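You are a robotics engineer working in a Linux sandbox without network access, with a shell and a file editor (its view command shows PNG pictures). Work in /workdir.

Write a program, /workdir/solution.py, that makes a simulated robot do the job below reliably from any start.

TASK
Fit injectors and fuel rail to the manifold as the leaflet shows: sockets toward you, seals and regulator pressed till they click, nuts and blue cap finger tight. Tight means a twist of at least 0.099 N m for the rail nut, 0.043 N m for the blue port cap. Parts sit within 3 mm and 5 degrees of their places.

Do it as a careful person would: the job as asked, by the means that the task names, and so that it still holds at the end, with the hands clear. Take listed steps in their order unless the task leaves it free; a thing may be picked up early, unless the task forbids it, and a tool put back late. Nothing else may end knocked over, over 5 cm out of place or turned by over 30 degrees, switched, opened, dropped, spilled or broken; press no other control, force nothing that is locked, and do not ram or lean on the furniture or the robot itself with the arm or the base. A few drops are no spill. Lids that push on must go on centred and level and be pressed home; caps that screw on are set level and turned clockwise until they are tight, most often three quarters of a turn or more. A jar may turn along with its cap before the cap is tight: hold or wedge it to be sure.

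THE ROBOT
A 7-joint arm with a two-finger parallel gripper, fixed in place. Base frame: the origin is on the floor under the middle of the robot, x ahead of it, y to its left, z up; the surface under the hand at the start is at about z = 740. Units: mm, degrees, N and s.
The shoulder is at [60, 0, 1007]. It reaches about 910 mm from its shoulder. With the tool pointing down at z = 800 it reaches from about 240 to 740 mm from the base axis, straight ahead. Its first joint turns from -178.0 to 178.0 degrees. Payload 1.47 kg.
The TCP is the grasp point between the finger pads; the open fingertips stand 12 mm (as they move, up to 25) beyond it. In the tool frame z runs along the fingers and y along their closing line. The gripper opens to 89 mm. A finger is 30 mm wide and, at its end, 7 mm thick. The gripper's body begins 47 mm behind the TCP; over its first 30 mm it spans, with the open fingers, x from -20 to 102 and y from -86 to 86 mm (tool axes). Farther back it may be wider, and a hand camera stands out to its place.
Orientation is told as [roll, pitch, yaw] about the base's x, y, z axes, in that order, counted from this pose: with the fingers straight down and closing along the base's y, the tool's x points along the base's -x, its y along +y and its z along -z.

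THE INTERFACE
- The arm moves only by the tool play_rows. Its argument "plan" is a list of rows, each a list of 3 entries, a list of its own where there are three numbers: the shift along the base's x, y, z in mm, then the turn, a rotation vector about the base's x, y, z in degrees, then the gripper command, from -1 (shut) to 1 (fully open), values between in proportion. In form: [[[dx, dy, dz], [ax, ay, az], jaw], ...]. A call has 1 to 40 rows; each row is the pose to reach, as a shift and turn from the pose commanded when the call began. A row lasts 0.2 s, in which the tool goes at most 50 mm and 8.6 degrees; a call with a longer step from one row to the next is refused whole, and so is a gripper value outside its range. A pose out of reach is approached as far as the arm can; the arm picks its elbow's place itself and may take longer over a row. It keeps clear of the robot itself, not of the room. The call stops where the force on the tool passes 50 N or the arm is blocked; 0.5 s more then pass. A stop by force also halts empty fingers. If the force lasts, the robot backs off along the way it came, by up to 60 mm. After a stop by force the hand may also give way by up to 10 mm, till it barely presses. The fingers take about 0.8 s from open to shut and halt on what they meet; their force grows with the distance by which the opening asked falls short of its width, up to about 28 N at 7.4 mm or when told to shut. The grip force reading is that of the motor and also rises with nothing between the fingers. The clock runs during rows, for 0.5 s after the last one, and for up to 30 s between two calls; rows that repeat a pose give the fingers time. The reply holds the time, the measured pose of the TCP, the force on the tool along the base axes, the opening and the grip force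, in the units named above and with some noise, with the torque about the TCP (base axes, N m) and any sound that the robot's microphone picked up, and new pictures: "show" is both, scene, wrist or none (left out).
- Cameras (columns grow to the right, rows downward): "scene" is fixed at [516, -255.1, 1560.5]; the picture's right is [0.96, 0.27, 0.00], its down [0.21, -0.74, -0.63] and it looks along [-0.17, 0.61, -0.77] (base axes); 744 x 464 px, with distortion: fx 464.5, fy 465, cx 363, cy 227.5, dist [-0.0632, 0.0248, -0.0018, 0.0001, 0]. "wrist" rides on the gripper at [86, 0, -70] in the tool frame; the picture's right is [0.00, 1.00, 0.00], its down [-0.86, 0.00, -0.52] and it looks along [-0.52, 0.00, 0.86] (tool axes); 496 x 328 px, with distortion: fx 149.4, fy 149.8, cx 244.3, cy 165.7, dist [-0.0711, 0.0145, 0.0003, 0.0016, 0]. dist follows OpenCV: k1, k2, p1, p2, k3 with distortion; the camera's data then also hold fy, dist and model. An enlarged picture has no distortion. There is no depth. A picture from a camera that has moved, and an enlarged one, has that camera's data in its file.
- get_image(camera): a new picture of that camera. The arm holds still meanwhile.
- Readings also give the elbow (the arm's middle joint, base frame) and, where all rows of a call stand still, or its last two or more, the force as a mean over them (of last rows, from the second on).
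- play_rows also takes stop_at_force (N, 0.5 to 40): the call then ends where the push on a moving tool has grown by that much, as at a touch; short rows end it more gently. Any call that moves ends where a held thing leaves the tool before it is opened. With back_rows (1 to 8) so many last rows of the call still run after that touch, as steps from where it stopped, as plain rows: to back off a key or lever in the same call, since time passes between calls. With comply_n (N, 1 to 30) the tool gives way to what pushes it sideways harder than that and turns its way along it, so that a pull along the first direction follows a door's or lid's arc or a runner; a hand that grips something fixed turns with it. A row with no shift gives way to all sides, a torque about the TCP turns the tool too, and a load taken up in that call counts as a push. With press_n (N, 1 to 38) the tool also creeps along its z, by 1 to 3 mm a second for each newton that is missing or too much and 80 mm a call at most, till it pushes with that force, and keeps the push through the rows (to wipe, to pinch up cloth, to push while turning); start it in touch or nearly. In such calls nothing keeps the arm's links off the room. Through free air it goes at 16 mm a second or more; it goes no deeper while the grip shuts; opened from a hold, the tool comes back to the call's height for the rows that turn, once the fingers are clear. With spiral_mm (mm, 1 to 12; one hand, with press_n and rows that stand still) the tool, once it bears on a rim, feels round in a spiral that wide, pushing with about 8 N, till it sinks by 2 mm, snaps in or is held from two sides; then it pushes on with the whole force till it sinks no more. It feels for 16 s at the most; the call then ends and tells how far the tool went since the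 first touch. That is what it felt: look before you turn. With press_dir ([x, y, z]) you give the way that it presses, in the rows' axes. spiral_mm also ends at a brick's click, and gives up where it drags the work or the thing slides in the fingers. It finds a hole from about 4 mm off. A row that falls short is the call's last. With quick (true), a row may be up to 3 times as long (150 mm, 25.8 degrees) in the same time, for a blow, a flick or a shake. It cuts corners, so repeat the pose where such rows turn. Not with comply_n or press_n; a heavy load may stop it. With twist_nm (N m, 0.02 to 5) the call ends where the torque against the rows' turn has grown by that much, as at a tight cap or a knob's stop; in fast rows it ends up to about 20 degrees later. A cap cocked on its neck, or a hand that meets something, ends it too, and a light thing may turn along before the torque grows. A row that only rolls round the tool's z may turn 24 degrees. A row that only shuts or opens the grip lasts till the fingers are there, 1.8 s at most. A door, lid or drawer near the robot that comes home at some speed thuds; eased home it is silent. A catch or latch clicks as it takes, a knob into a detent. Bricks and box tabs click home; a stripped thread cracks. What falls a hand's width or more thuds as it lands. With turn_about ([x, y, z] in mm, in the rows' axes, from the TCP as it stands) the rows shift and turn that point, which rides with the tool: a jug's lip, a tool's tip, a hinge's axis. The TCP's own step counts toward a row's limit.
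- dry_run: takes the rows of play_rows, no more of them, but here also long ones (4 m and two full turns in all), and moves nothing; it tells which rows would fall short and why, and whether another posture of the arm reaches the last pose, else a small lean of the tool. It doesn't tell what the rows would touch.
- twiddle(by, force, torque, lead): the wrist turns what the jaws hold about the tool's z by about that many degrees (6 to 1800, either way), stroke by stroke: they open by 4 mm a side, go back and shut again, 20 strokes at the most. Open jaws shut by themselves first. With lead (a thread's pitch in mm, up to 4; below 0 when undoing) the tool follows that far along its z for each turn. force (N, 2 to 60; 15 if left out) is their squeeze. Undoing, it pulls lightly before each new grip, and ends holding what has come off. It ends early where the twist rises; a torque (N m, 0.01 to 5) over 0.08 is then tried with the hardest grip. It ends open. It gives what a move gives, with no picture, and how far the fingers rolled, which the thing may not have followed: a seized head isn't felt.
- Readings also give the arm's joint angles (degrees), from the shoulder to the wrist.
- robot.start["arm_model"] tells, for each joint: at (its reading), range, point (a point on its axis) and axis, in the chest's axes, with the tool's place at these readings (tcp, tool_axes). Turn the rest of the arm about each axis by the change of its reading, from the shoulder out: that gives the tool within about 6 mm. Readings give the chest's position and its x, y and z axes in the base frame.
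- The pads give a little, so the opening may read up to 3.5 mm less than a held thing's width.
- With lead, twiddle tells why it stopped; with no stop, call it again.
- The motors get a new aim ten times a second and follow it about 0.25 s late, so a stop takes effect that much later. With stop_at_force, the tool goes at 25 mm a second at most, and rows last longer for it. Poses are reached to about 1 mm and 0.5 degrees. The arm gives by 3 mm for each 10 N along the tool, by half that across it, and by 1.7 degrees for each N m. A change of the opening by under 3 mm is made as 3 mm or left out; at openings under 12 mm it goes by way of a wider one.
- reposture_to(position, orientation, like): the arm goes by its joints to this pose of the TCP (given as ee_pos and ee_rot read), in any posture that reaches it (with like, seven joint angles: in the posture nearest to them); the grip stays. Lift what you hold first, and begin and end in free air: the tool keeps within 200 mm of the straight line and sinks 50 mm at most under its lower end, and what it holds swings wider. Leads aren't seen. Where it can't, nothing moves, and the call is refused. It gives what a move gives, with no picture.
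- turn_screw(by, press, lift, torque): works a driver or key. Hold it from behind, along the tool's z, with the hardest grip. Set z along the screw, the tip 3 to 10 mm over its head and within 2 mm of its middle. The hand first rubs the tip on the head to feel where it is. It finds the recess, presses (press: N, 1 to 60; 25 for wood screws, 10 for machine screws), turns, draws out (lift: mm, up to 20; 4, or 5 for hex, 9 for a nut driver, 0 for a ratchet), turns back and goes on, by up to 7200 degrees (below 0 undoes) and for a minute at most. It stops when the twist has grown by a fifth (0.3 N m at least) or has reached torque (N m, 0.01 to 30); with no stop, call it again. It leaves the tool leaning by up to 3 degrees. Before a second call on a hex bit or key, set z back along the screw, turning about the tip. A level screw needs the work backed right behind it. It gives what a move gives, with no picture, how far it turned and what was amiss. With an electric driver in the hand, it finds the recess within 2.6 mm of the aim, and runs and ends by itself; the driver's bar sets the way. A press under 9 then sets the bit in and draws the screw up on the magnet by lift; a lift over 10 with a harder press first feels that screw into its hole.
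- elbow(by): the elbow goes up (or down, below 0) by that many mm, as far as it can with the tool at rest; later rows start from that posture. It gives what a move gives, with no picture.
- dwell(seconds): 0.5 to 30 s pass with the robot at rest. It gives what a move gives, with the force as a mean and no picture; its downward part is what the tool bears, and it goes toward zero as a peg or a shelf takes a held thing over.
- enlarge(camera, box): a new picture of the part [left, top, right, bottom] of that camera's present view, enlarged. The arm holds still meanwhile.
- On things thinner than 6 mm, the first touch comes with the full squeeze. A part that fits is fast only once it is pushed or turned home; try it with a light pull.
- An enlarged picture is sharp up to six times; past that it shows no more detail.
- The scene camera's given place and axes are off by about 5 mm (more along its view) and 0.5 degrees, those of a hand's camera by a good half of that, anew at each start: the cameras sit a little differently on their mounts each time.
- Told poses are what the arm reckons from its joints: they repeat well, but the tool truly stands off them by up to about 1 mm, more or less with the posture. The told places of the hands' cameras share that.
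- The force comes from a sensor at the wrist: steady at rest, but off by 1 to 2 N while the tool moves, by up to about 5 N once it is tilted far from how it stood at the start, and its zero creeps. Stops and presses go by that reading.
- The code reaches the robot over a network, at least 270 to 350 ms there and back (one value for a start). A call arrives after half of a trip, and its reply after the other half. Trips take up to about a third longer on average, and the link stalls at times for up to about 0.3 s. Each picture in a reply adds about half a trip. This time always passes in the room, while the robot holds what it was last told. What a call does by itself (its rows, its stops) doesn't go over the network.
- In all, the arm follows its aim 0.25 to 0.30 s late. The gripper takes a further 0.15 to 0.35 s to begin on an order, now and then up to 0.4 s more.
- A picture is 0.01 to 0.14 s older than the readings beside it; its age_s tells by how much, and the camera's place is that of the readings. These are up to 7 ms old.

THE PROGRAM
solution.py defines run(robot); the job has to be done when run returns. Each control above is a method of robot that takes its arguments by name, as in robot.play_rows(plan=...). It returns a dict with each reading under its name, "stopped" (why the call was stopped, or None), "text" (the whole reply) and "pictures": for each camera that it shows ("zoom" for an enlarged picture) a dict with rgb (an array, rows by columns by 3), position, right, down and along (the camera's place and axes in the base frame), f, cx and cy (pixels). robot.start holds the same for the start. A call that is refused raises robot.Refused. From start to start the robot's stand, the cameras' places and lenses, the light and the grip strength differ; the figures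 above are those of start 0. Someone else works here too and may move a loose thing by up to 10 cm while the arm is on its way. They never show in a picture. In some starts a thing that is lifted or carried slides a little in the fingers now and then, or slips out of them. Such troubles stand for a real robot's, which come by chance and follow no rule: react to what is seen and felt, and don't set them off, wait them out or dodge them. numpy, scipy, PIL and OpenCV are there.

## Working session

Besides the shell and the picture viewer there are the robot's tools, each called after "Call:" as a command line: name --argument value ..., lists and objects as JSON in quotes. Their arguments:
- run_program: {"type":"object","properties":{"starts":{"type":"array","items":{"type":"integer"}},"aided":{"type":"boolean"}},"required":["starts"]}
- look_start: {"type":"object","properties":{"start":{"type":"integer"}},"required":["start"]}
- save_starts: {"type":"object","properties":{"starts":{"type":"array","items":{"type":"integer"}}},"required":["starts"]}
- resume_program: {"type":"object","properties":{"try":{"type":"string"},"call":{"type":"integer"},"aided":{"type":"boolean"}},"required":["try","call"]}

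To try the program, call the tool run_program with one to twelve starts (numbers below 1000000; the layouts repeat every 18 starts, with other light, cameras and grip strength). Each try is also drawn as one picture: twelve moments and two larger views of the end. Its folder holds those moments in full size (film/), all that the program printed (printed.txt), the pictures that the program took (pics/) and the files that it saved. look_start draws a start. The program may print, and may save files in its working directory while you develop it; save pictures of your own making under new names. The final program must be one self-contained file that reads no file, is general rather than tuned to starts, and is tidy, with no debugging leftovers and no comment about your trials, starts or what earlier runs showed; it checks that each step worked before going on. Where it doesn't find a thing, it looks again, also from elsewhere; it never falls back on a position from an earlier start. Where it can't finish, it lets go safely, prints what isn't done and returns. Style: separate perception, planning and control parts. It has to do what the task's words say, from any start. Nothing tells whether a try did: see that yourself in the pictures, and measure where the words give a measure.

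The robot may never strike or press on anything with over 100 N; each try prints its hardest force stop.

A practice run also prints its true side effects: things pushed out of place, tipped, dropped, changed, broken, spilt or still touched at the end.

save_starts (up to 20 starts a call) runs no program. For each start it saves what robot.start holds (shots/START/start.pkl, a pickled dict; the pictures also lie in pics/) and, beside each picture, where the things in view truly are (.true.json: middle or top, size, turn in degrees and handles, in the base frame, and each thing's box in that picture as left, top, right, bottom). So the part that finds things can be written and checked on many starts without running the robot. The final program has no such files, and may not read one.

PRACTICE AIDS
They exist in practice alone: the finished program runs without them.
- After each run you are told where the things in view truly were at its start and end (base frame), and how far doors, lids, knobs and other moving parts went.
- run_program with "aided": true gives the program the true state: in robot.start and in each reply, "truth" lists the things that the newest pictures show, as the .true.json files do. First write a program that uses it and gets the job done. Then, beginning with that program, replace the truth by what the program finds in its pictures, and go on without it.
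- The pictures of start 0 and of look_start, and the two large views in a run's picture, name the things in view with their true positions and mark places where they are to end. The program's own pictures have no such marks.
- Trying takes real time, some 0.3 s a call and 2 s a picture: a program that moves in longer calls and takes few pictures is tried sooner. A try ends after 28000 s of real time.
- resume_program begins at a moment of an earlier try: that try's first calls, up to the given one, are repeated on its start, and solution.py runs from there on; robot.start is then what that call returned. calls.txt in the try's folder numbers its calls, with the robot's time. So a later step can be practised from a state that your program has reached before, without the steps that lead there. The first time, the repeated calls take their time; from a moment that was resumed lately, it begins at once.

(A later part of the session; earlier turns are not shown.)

```bash
cd /workdir; ls; ls dev src; wc -l src/*
```

```text
__pycache__
an.py
dev
pics
runs
shots
solution.py
src
start0
v
dev:
L.py
build.sh
calls.py
dims.py
drop.py
e1.py
e2.py
e3.py
e4.py
e5.py
e6.py
e7.py
e8.py
e9.py
ed.py
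ex.py
fitdev.py
hook.py
inhand.py
lib0.py
m0.npy
m1.npy
m_10.npy
m_2.npy
m_5.npy
m_7.npy
man.py
mont.py
plan_test.py
posture.py
pr.sh
rest.py
show.py
slips.py
snaps.py
src_v1
src_v2
src_v3
src_v4
src_v5
src_v6
src_v7
stats.py
story.py
t1.py
t10.py
t11.py
t12.py
t13.py
t14.py
t15.py
t16.py
t17.py
t18.py
t19.py
t2.py
t3.py
t4.py
t5.py
t6.py
t7.py
t8.py
t9.py
tools.py
w1.py
x1.py
x2.py
x3.py
x4.py
x5.py
x6.py
x7.py
x8.py

src:
10_geometry.py
20_kit.py
30_view.py
35_find.py
40_plan.py
50_arm.py
60_fitter.py
  281 src/10_geometry.py
  250 src/20_kit.py
  193 src/30_view.py
  231 src/35_find.py
  358 src/40_plan.py
  186 src/50_arm.py
  395 src/60_fitter.py
 1894 total
dev/src_v4 = run 024 (normal, unaided, starts 28-35, with hook)
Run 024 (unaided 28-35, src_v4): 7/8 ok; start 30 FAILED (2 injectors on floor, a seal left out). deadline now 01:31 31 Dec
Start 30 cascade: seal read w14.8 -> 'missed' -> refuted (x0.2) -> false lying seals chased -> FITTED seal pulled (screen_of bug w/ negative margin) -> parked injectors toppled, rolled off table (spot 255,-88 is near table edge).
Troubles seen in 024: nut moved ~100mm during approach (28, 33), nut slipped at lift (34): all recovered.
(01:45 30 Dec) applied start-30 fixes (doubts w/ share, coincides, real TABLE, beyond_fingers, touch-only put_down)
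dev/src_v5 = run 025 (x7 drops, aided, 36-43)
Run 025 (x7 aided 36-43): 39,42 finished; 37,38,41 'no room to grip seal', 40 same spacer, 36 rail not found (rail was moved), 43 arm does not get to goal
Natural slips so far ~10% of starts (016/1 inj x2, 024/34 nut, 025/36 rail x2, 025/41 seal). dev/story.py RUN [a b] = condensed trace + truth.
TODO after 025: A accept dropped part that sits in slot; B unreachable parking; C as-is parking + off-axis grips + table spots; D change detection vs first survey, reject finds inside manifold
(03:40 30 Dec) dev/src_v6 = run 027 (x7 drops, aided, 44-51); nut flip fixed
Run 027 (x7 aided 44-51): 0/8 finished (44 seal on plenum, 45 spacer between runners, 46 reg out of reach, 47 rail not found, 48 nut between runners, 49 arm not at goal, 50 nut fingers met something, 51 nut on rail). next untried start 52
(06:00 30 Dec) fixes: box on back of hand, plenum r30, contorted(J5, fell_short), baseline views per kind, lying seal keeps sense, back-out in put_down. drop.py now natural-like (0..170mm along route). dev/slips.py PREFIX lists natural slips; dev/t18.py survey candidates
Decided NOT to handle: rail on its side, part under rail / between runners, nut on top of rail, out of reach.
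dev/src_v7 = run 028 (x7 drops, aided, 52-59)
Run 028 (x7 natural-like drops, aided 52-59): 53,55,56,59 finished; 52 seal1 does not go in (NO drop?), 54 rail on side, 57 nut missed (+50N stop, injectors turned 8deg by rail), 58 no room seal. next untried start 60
```

```bash
cd /workdir; cat src/10_geometry.py src/20_kit.py
```

```text
"""Fits seals, injectors, spacers, fuel rail, nuts, regulator and port cap to the manifold.

The file has five parts: geometry, the kit's drawings, perception, planning and control.
Lengths are in mm, angles in degrees, forces in N and torques in N m.
"""
import itertools
import re
from collections import Counter
from contextlib import suppress
from dataclasses import dataclass, field, replace
from functools import cache, cached_property

import cv2
import numpy as np
from scipy.optimize import least_squares
from scipy.spatial.transform import Rotation


# ======================================================================================
# Geometry
# ======================================================================================

UP = np.array([0.0, 0.0, 1.0])


def turn(rotation_vector):
    return Rotation.from_rotvec(np.asarray(rotation_vector, float), degrees=True).as_matrix()


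def turn_between(start, end):
    """The rotation vector that takes one orientation to another."""
    return Rotation.from_matrix(end @ start.T).as_rotvec(degrees=True)


def wrapped(angle, period=360.0):
    return (angle + period / 2) % period - period / 2


def unit(vectors):
    return vectors / (np.linalg.norm(vectors, axis=-1, keepdims=True) + 1e-12)


def bearing(vector):
    return float(np.degrees(np.arctan2(vector[1], vector[0])))


class Pose:
    """A place and an orientation. `a @ b` chains poses, `a @ points` carries points along."""

    def __init__(self, place=(0, 0, 0), axes=None):
        self.place = np.array(place, float)
        self.axes = np.eye(3) if axes is None else np.array(axes, float)

    @staticmethod
    def of(x=0.0, y=0.0, z=0.0, rx=0.0, ry=0.0, rz=0.0):
        return Pose((x, y, z), turn((rx, ry, rz)))

    def __matmul__(self, other):
        if isinstance(other, Pose):
            return Pose(self @ other.place, self.axes @ other.axes)
        return np.asarray(other, float) @ self.axes.T + self.place

    def inverse(self):
        return Pose(-self.place @ self.axes, self.axes.T)

    def shifted(self, shift):
        return Pose(self.place + shift, self.axes)

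    def raised(self, height):
        return self.shifted(height * UP)

    def at_height(self, height):
        return self.raised(height - self.place[2])

    def near(self, other):
        return np.linalg.norm(self.place - other.place) < 6 and np.linalg.norm(turn_between(self.axes, other.axes)) < 25

    @property
    def heading(self):
        return bearing(self.axes[:, 0])

    @property
    def lean(self):
        return float(np.degrees(np.arccos(np.clip(self.axes[2, 2], -1, 1))))


def circle(radius, height, count=48, centre=(0.0, 0.0)):
    """Points on a level circle, and the tangents there."""
    angles = np.arange(count) * 2 * np.pi / count
    cos, sin = np.cos(angles), np.sin(angles)
    points = np.stack([centre[0] + radius * cos, centre[1] + radius * sin, np.full(count, height)], 1)
    return points, np.stack([-sin, cos, np.zeros(count)], 1)


def line(start, end, spacing=1.0):
    """Points on a straight line, and the tangents there."""
    start, end = np.array(start, float), np.array(end, float)
    count = max(1, int(round(np.linalg.norm(end - start) / spacing)))
    points = start + np.outer((np.arange(count) + 0.5) / count, end - start)
    return points, np.tile(unit(end - start), (count, 1))


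def joined(curves):
    points, tangents = zip(*curves)
    return np.concatenate(points), np.concatenate(tangents)


class Lathe:
    """A solid of revolution about z, given by the (radius, height) corners of its section."""

    CELL = 0.1

    def __init__(self, *section, centre=(0.0, 0.0), plain=()):
        """`plain` lists the heights of corners that show as no edge from above."""
        self.section = np.array(section, float)
        self.centre = np.array([*centre, 0.0])
        self.plain = plain
        self.radius = self.section[:, 0].max()
        self.foot, self.top = self.section[:, 1].min(), self.section[:, 1].max()
        cells = np.round((self.section - [0, self.foot]) / self.CELL).astype(np.int32) + [0, 1]
        filled = np.zeros((cells[:, 1].max() + 2, cells[:, 0].max() + 2), np.uint8)
        cv2.fillPoly(filled, [cells], 1)
        self.filled = cv2.erode(filled, np.ones((3, 3), np.uint8)).astype(bool)

    def contains(self, points):
        points = points - self.centre
        column = np.round(np.hypot(points[..., 0], points[..., 1]) / self.CELL).astype(int)
        row = np.round((points[..., 2] - self.foot) / self.CELL).astype(int) + 1
        rows, columns = self.filled.shape
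        return self.filled[np.clip(row, 0, rows - 1), np.minimum(column, columns - 1)]

    def curves(self, eye):
        """The corners' circles and the flanks' outlines as they appear from `eye`."""
        eye = eye - self.centre
        curves = [circle(r, z, int(np.clip(6 * r, 24, 64)), self.centre)
                  for r, z in self.section if r > 0 and (z not in self.plain or eye[2] < z)]
        distance, toward = np.hypot(eye[0], eye[1]), np.arctan2(eye[1], eye[0])
        for (r0, z0), (r1, z1) in zip(self.section, self.section[1:]):
            if z1 - z0 < 1.5 or r0 == 0:
                continue
            reach = r0 - (r1 - r0) / (z1 - z0) * (z0 - eye[2])
            if abs(reach) < 0.95 * distance:
                for angle in toward + np.array([-1, 1]) * np.arccos(reach / distance):
                    out = np.array([np.cos(angle), np.sin(angle), 0.0])
                    curves.append(line(self.centre + r0 * out + z0 * UP, self.centre + r1 * out + z1 * UP))
        return curves


class Prism:
    """A convex polygon drawn out along z; `pose` sets it in its part."""

    def __init__(self, corners, foot, top, pose=None):
        self.corners, self.foot, self.top = np.array(corners, float), foot, top
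        self.pose = pose or Pose()
        sides = unit(np.roll(self.corners, -1, 0) - self.corners)
        self.normals = np.stack([sides[:, 1], -sides[:, 0]], 1)
        self.offsets = (self.normals * self.corners).sum(1)

    @staticmethod
    def box(x, y, z, pose=None):
        return Prism([(x[0], y[0]), (x[1], y[0]), (x[1], y[1]), (x[0], y[1])], *z, pose)

    @staticmethod
    def hexagon(across_flats, foot, top, pose=None):
        angles = np.radians(30 + 60 * np.arange(6))
        return Prism(np.stack([np.cos(angles), np.sin(angles)], 1) * across_flats / np.sqrt(3), foot, top, pose)

    def contains(self, points):
        points = self.pose.inverse() @ points
        inside = (points[..., :2] @ self.normals.T < self.offsets - 0.1).all(-1)
        return inside & (points[..., 2] > self.foot + 0.1) & (points[..., 2] < self.top - 0.1)

    def rim(self, height):
        return [line((*a, height), (*b, height)) for a, b in zip(self.corners, np.roll(self.corners, -1, 0))]

    def curves(self, eye):
        curves = self.rim(self.foot) + self.rim(self.top) + [line((*a, self.foot), (*a, self.top)) for a in self.corners]
        return [(self.pose @ points, tangents @ self.pose.axes.T) for points, tangents in curves]


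class Shape:
    """A part's solids with further edges on them; `screens` hide edges and show none of their own."""

    SIGHT_STEPS = np.concatenate([np.arange(0.4, 6, 0.4), np.arange(6, 70, 1.5)])

    def __init__(self, *solids, edges=(), screens=()):
        self.solids, self.edges, self.screens = list(solids), list(edges), list(screens)

    def outline(self, eye, blocked=None):
        """The edge points that can be seen from `eye`, and the tangents there."""
        points, tangents = joined(self.edges + [c for solid in self.solids for c in solid.curves(eye)])
        sight = points[:, None] + self.SIGHT_STEPS[:, None] * unit(eye - points)[:, None]
        hidden = np.zeros(len(points), bool) if blocked is None else blocked(sight).any(1)
        for solid in self.solids + self.screens:
            hidden |= solid.contains(sight).any(1)
        return points[~hidden], tangents[~hidden]


class Posed:
    """A shape set at a pose in another frame, and squeezed along that frame's y to a share of its width."""

    def __init__(self, shape, pose, share=1.0):
        self.shape, self.pose, self.scale = shape, pose, np.array([1.0, share, 1.0])

    def outline(self, eye, blocked=None):
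        hides = None if blocked is None else lambda sight: blocked(self.pose @ sight * self.scale)
        points, tangents = self.shape.outline(self.pose.inverse() @ (eye / self.scale), hides)
        return self.pose @ points * self.scale, tangents @ self.pose.axes.T * self.scale


@dataclass
class Block:
    """A box that something takes up. With a radius it is grown sideways, so that a point becomes a post."""
    x: tuple
    y: tuple
    z: tuple
    radius: float = 0.0
    pose: Pose = field(default_factory=Pose)

    @staticmethod
    def post(radius, foot, top, x=0.0, y=0.0):
        return Block((x, x), (y, y), (foot, top), radius)

    @staticmethod
    def pipe(radius, start, end):
        """A post that lies level."""
        span = np.subtract(end, start)
        return Block.post(radius, 0, np.linalg.norm(span)).carried(Pose.of(*start, rz=bearing(span)) @ Pose.of(ry=90))

    @cached_property
    def heights(self):
        """How low and how high it reaches."""
        spans, slopes = np.array([self.x, self.y, self.z], float), self.pose.axes[2]
        half = np.abs(slopes) @ np.ptp(spans, axis=1) / 2 + self.radius * np.hypot(*slopes[:2])
        return (self.pose @ spans.mean(1))[2] + np.array([-half, half])

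    def carried(self, pose):
        return replace(self, pose=pose @ self.pose)

    def distance(self, points):
        """How far the points are outside the block; below zero for those inside."""
        def combined(a, b):
            return np.hypot(np.maximum(a, 0), np.maximum(b, 0)) + np.minimum(np.maximum(a, b), 0)

        spans = np.array([self.x, self.y, self.z], float)
        beyond = np.abs(self.pose.inverse() @ points - spans.mean(1)) - np.ptp(spans, axis=1) / 2
        return combined(combined(beyond[..., 0], beyond[..., 1]) - self.radius, beyond[..., 2])

    def covers(self, points, margin=0.0):
        """Which of the points lie straight over or under the block."""
        levels = np.linspace(*self.heights, 3 if self.pose.lean < 5 else 7)[1:-1]
        return np.any([self.distance(points * (1, 1, 0) + level * UP) < margin for level in levels], axis=0)

    def skin(self, spacing=6.0):
        """Points all over the block's surface."""
        core = np.array([self.x, self.y, self.z], float)
        spans = core + np.outer([1, 1, 0], [-self.radius, self.radius])
        steps = [np.linspace(low, high, int(np.ceil((high - low) / spacing)) + 1) for low, high in spans]
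        points = np.stack(np.meshgrid(*steps), -1).reshape(-1, 3)
        points = points[(points[..., None] == spans).any((1, 2))]
        inner = np.clip(points, *core.T)
        reach = np.minimum(np.linalg.norm(points - inner, axis=1, keepdims=True), self.radius)
        return self.pose @ (inner + reach * unit(points - inner))


def gaps_between(blocks, points):
    """For each block, the least distance to any of the points."""
    return np.array([block.distance(points).min() for block in blocks])


def screen_of(blocks, margin=0.0):
    """A function that tells which points lie deeper than the margin in one of the blocks."""
    def blocked(points):
        middle = points.reshape(-1, 3).mean(0)
        reach = np.linalg.norm(points - middle, axis=-1).max()
        inside = np.zeros(points.shape[:-1], bool)
        for block in blocks:
            if block.distance(middle) <= reach - margin:
                inside |= block.distance(points) < -margin
        return inside
    return blocked


# ======================================================================================
# Drawings of the kit and the hand
#
# The manifold's frame has its origin on the board, under the middle of the row of seats,
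# with x along that row and y away from the robot. A part's origin is the middle of its foot.
# ======================================================================================

TABLE_HEIGHT = 740.0
BOARD_THICKNESS = 14.0
SEAT_XS, SEAT_TOP = (-126, -42, 42, 126), 61.6
STUD_XS, STUD_Y, STUD_TOP = (-84, 84), 26.0, 153.0
PORT_X, SOCKET_X, RAIL_HOME = -136.0, 136.0, 109.0

BOARD = Block((-290, 290), (-118, 127), (-BOARD_THICKNESS, 0))
TABLE = Block((-600, 600), (0, 800), (-200, -BOARD_THICKNESS), pose=Pose.of(53, -202, rz=16))
FOOTPRINT = Block((-150, 150), (-32, 98), (0, SEAT_TOP))
PLENUM_Y, PLENUM_TOP = 68, 60
MANIFOLD = [
    Block((-150, 150), (-36, -27), (0, 52)),
    *[Block.pipe(radius, (-end, PLENUM_Y, 30), (end, PLENUM_Y, 30)) for radius, end in ((30, 150), (24, 159))],
    *[Block.pipe(19, (x, -27, 28), (x, 50, 28)) for x in SEAT_XS],
    *[Block.post(14.7, 30, SEAT_TOP, x) for x in SEAT_XS],
]
STUD_POSTS = [Block.post(radius, 0, top, x, STUD_Y) for x in STUD_XS for radius, top in ((11, 106), (4, STUD_TOP))]
HOLDERS = [
    Block((-279, -249), (-64, 116), (0, 18)), Block((240, 284), (53, 97), (0, 10)),
    *[Block.post(6.5, 0, 10, x, -90) for x in (-126, 126)], *[Block.post(3.5, 0, 10, 205, y) for y in (50, 100)],
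    *[Block(x, y, (0, 8)) for x in ((-167, -156), (156, 167)) for y in ((-29, -6), (63, 87))],
    *[Block(x, y, (0, 8)) for x in ((-150, -126), (126, 150)) for y in ((-47, -37), (98, 106))],
]
LEAFLET = [Block((-120, 430), (0.45 * top - 18, 250), (0, top), pose=Pose.of(-260, 170, -14, rz=15.7))
           for top in range(40, 321, 40)]
GROUND = [TABLE, BOARD]
FIXTURES = [*GROUND, *MANIFOLD, *STUD_POSTS, *HOLDERS, *LEAFLET]
SPARE_SPOTS = [(x, y, -BOARD_THICKNESS) for x, y in ((-160, -175), (-240, -180), (-320, -190), (-360, -110))]


def threaded_pin(length, top=0.0, centre=(0.0, 0.0)):
    section = (0, -length), (4, -length), (4, -2.6), (2.6, 0), (0, 0)
    return Lathe(*np.add(section, (0, top)), centre=centre, plain=(top - length,))


def port_solids(top=0.0, x=0.0):
    return [threaded_pin(10, top, (x, 0)), Prism.hexagon(12.3, top - 14, top - 10, Pose((x, 0, 0)))]


def socket_solid(top=0.0, x=0.0):
    section = (0, -10), (12.75, -10), (12.75, -0.5), (12.3, 0), (7.5, 0), (6.1, -1.3), (6.1, -8), (0, -8)
    return Lathe(*np.add(section, (0, top)), centre=(x, 0), plain=(top - 8,))


def ear_solid(x):
    arc = circle(11, 0, 10, (0, STUD_Y))[0][:6, :2]
    return Prism(np.array([(-13.2, 9), (13.2, 9), *arc]) + (x, 0), 27, 32)


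def rail_shape():
    lengthwise = Pose(axes=[[0, 0, 1], [1, 0, 0], [0, 1, 0]])
    section = [(-10, 14), (10, 14), (10, 29.7), (8.2, 31.5), (-8.2, 31.5), (-10, 29.7)]
    return Shape(Prism(section, -154, 154, lengthwise), *map(ear_solid, STUD_XS), *port_solids(46, PORT_X),
                 socket_solid(41.3, SOCKET_X), edges=EAR_HOLES)


EAR_HOLES = [circle(4.5, 32, 32, (x, STUD_Y)) for x in STUD_XS]
RAIL_EARS = Shape(edges=EAR_HOLES + [edge for x in STUD_XS for edge in ear_solid(x).rim(32)[1:]])

# Landmarks that show where parts go; the origin of each is the middle of its top.
SEAT = Shape(edges=[circle(radius, 0, 64) for radius in (14.65, 12.15)])
STUD = Shape(threaded_pin(11))
PORT = Shape(*port_solids())
SOCKET = Shape(socket_solid())
SEAT_ROW = Shape(edges=[circle(radius, SEAT_TOP, 32, (x, 0)) for x in SEAT_XS for radius in (14.65, 12.15)])


@dataclass
class Repose:
    """A way for a part to rest on a level surface."""
    pose: Pose                  # of the part, from the point on the surface under the middle of its face
    height: float               # of its face
    turns: range                # the headings at which it looks different


@dataclass(eq=False)
class Part:
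    name: str
    shape: Shape
    bulk: list                  # blocks that it takes up
    tint: str                   # the colour of its face
    face: Block                 # what it shows from above, at the block's top
    width: float                # between the fingers
    grip_height: float          # of the fingertips above its foot
    waists: list                # the heights, and its widths there, at which it can be gripped from the side
    sway: float                 # how far it may lean and still fall back on its foot
    tumbles: list               # the leans, and rolls about its axis, at which it rests other than upright
    hole: float = 0.0           # the radius of the hole in its face
    grip_turns: tuple = ()      # the tool's headings against its own at which it can be gripped; any, if none
    keyed: bool = False         # whether it has to face one way in its place
    flips: bool = False         # whether it is the same either way up
    soft: bool = False
    grain: float = 1.0          # how finely to look for its face
    contrast: float = 0.9       # how much its face stands out, from 0 to 1

    @property
    def top(self):
        return max(block.z[1] for block in self.bulk)

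    @property
    def face_height(self):
        return self.face.z[1]

    @cached_property
    def skin(self):
        return np.concatenate([block.skin() for block in self.bulk])

    @property
    def turns(self):
        """The headings at which it looks different on its foot."""
        return range(0, 360 if self.keyed else 60 if self.grip_turns else 1, 10)

    def repose(self, lean, roll=0):
        if lean == 0:
            return Repose(Pose(), self.face_height, self.turns)
        pose = Pose.of(ry=lean) @ Pose.of(z=-np.mean(self.face.z), rz=roll)
        pose = pose.raised(-min(block.carried(pose).heights[0] for block in self.bulk))
        turns = self.turns if lean == 180 else range(0, 180 if self.flips and lean == 90 else 360, 10)
        return Repose(pose, (pose @ (np.mean(self.face.z) * UP))[2] + self.width / 4, turns)

    @cached_property
    def standing(self):
        return [self.repose(lean) for lean, _ in [(0, 0), *self.tumbles] if lean % 180 == 0]

    @cached_property
    def fallen(self):
        return [self.repose(lean, roll) for lean, roll in self.tumbles if lean % 180]

    @cached_property
    def propped(self):
        """Ways in which it may lean on something else."""
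        return [] if self.keyed else [self.repose(lean) for lean in (30, 60, 120, 150) if lean < 90 or not self.flips]


SEAL = Part(
    "seal", Shape(Lathe((7.1, 0), (10, 0), (11, 1), (11, 11), (10.1, 12), (8.6, 12), (7.1, 10.5), plain=(0,))),
    [Block.post(11, 0, 12)], "black", Block.post(11, 0, 12),
    width=22, grip_height=5.3, waists=[(6, 22)], sway=40, tumbles=[(90, 0), (180, 0)], hole=7, soft=True)
INJECTOR = Part(
    "injector",
    Shape(Lathe((0, 0), (5, 0), (6.5, 2), (6.5, 15.999), (10, 16), (10, 29.5), (10.5, 29.501), (10.5, 46.8), (8, 50),
                (6, 50.001), (6, 60.5), (7.2, 61.5), (7.2, 63), (6, 64), (6, 68), (0, 68), plain=(2, 15.999)),
          Prism.box((-7.5, 7.5), (0, 22), (-4.1, 4.1), Pose.of(0, -21.2, 45.4, rx=-28))),
    [Block.post(6.5, 0, 68), Block.post(10.5, 16, 50),
     Block((-7.5, 7.5), (0, 22), (-4.1, 4.1), pose=Pose.of(0, -21.2, 45.4, rx=-28))],
    "yellow", Block.post(10.5, 33, 45), width=21, grip_height=35.5, waists=[(62, 14), (24, 20), (7, 13)], sway=0,
    tumbles=[(90, 8), (90, 172), (90, -90), (66, 90)], grip_turns=(90,), keyed=True, contrast=0.4)
SPACER = Part(
    "spacer", Shape(Lathe((4.4, 0), (9, 0), (9, 29.4), (8.5, 30), (5.6, 30), (4.4, 28.7))),
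    [Block.post(9, 0, 30)], "cream", Block.post(9, 0, 30),
    width=18, grip_height=14, waists=[(22, 18), (8, 18)], sway=15, tumbles=[(90, 0)], hole=5, flips=True)
RAIL = Part(
    "rail", rail_shape(),
    [Block((-154, 154), (-10, 10), (14, 32)), Block((-180, -154), (-6, 6), (17, 29)),
     Block.post(4, 32, 46, PORT_X), Block.post(13, 32, 41, SOCKET_X),
     *[Block.post(10, 0, 14, x) for x in SEAT_XS], *[Block((x - 12, x + 12), (10, 37), (27, 32)) for x in STUD_XS]],
    "red", Block((-154, 154), (-10, 10), (14, 31.5)),
    width=20, grip_height=11.3, waists=[(23, 20)], sway=0, tumbles=[], grip_turns=(0, 180), keyed=True, grain=2.5)
NUT_BODY = Prism.hexagon(12.95, 0.8, 10)
NUT = Part(
    "nut", Shape(Lathe((0, 0), (7.87, 0), (7.87, 0.8), (0, 0.8), plain=(0,)), screens=[NUT_BODY],
                 edges=[circle(4.1, 11, 40), circle(4.1, 0, 40), *Prism.hexagon(11.4, 10, 11).rim(11),
                        *NUT_BODY.rim(10), *NUT_BODY.rim(1.7)]),
    [Block.post(7.2, 0, 11)], "steel", Block.post(6.2, 0, 11), width=13, grip_height=3.5, waists=[(5.5, 14)], sway=30,
    tumbles=[(90, 0), (180, 0)], hole=4.2, grip_turns=(30, 90, 150, -30, -90, -150))
REGULATOR = Part(
    "regulator", Shape(Lathe((0, 0), (5, 0), (6, 1), (6, 7.999), (15, 8), (17, 10.5), (17, 19.5), (18.9, 20),
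                             (18.9, 22.1), (17, 22.7), (17, 34), (13, 38), (2.5, 38.001), (2.5, 48), (0, 48))),
    [Block.post(6, 0, 8), Block.post(18, 10, 35), Block.post(13, 35, 38), Block.post(2.5, 38, 48)],
    "gold", Block.post(18, 14, 32),
    width=35, grip_height=22, waists=[(24, 35)], sway=0, tumbles=[(38, 0), (90, 0), (137, 0)])
CAP = Part(
    "blue cap", Shape(Lathe((0, 9), (4, 9), (4, 0), (7.4, 0), (7.4, 15), (0, 15), plain=(9,))),
    [Block.post(8, 0, 15)], "blue", Block.post(8, 2, 13),
    width=16, grip_height=5.2, waists=[(7.5, 16)], sway=30, tumbles=[(90, 0), (180, 0)])


@dataclass
class Snap:
    """A push fit: the fingertips, this far open, press on the part at this height above its foot."""
    opening: float
    height: float


@dataclass
class Thread:
    pitch: float
    torque: float


@dataclass(eq=False)
class Slot:
    name: str
    part: Part
    home: tuple                 # where the part's foot ends, in the manifold's frame
    landmark: Shape
    marks: list                 # where the landmarks are, in the manifold's frame
    entry: float                # how far above home the foot is when the part starts to go on
    rest: float = 0.0           # how far above home it comes to rest before it is pressed or screwed
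    fastening: Snap | Thread | None = None


# The leaflet's steps, in its order.
SLOTS = [
    *[Slot(f"seal {n}", SEAL, (x, 0, 58), SEAT, [(x, 0, SEAT_TOP)], 4, 1, Snap(0, 12))
      for n, x in enumerate(SEAT_XS, 1)],
    *[Slot(f"injector {n}", INJECTOR, (x, 0, 54), SEAL.shape, [(x, 0, 58)], 16) for n, x in enumerate(SEAT_XS, 1)],
    *[Slot(f"spacer {n}", SPACER, (x, STUD_Y, 106), STUD, [(x, STUD_Y, STUD_TOP)], 47)
      for n, x in enumerate(STUD_XS, 1)],
    Slot("rail", RAIL, (0, 0, RAIL_HOME), STUD, [(x, STUD_Y, STUD_TOP) for x in STUD_XS], 17),
    *[Slot(f"nut {n}", NUT, (x, STUD_Y, 141), STUD, [(x, STUD_Y, STUD_TOP)], 12, 7.5, Thread(1.25, 0.15))
      for n, x in enumerate(STUD_XS, 1)],
    Slot("regulator", REGULATOR, (SOCKET_X, 0, 142), SOCKET, [(SOCKET_X, 0, RAIL_HOME + 41.3)], 9, 1, Snap(11, 38)),
    Slot("blue cap", CAP, (PORT_X, 0, 145.5), PORT, [(PORT_X, 0, RAIL_HOME + 46)], 10, 3, Thread(1.0, 0.065)),
]

# Where the hand camera is told to sit in the tool's frame, and the tool's axes when it points down.
CAMERA_PLACE = np.array([86.0, 0.0, -70.0])
TOOL_DOWN = np.diag([-1.0, 1.0, -1.0])
FULL_OPENING, FINGER_ROOM, FINGER_HALF_WIDTH = 89.0, 12.0, 15.0
SHOULDER = np.array([60.0, 0.0, 1007.0])
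WRIST_BEHIND, WRIST_ASIDE = 247.0, 76.0
HAND = [Block((-22, 22), (-52, 52), (-80, -47)), Block((-32, 32), (-52, 52), (-110, -80)),
        Block((22, 70), (-8, 8), (-135, -85)), Block((70, 105), (-17, 17), (-95, -50)),
        Block((-59, -32), (-16, 16), (-125, -79))]
WRIST = [Block.post(46, -200, -110), Block((-12, 12), (-64, -46), (-180, -150)), Block.post(115, -290, -200)]
LEAST_STRETCH, EASY_STRETCH, MOST_STRETCH = 150.0, 400.0, 628.0
MOST_WRIST_ANGLE, MOST_PITCH = 150.0, 60


def fingertip_reach(opening):
    """How far the fingertips stand beyond the TCP."""
    return float(np.interp(opening, [0, 13, 22, 35, 45, 60, 89], [24, 24.8, 25.2, 24.3, 23.2, 20.9, 11.7]))


def finger_blocks(opening):
    """What the fingers take up, in the tool's frame."""
    tip, half = fingertip_reach(opening), opening / 2
    sections = [(7.5, 0, 14), (14, 14, 40), (28, 40, 55), (41, 55, 65), (50, 65, 95)]
    return [Block((-FINGER_HALF_WIDTH, FINGER_HALF_WIDTH), y, (tip - far, tip - near))
            for thickness, near, far in sections for y in ((half, half + thickness), (-half - thickness, -half))]
```

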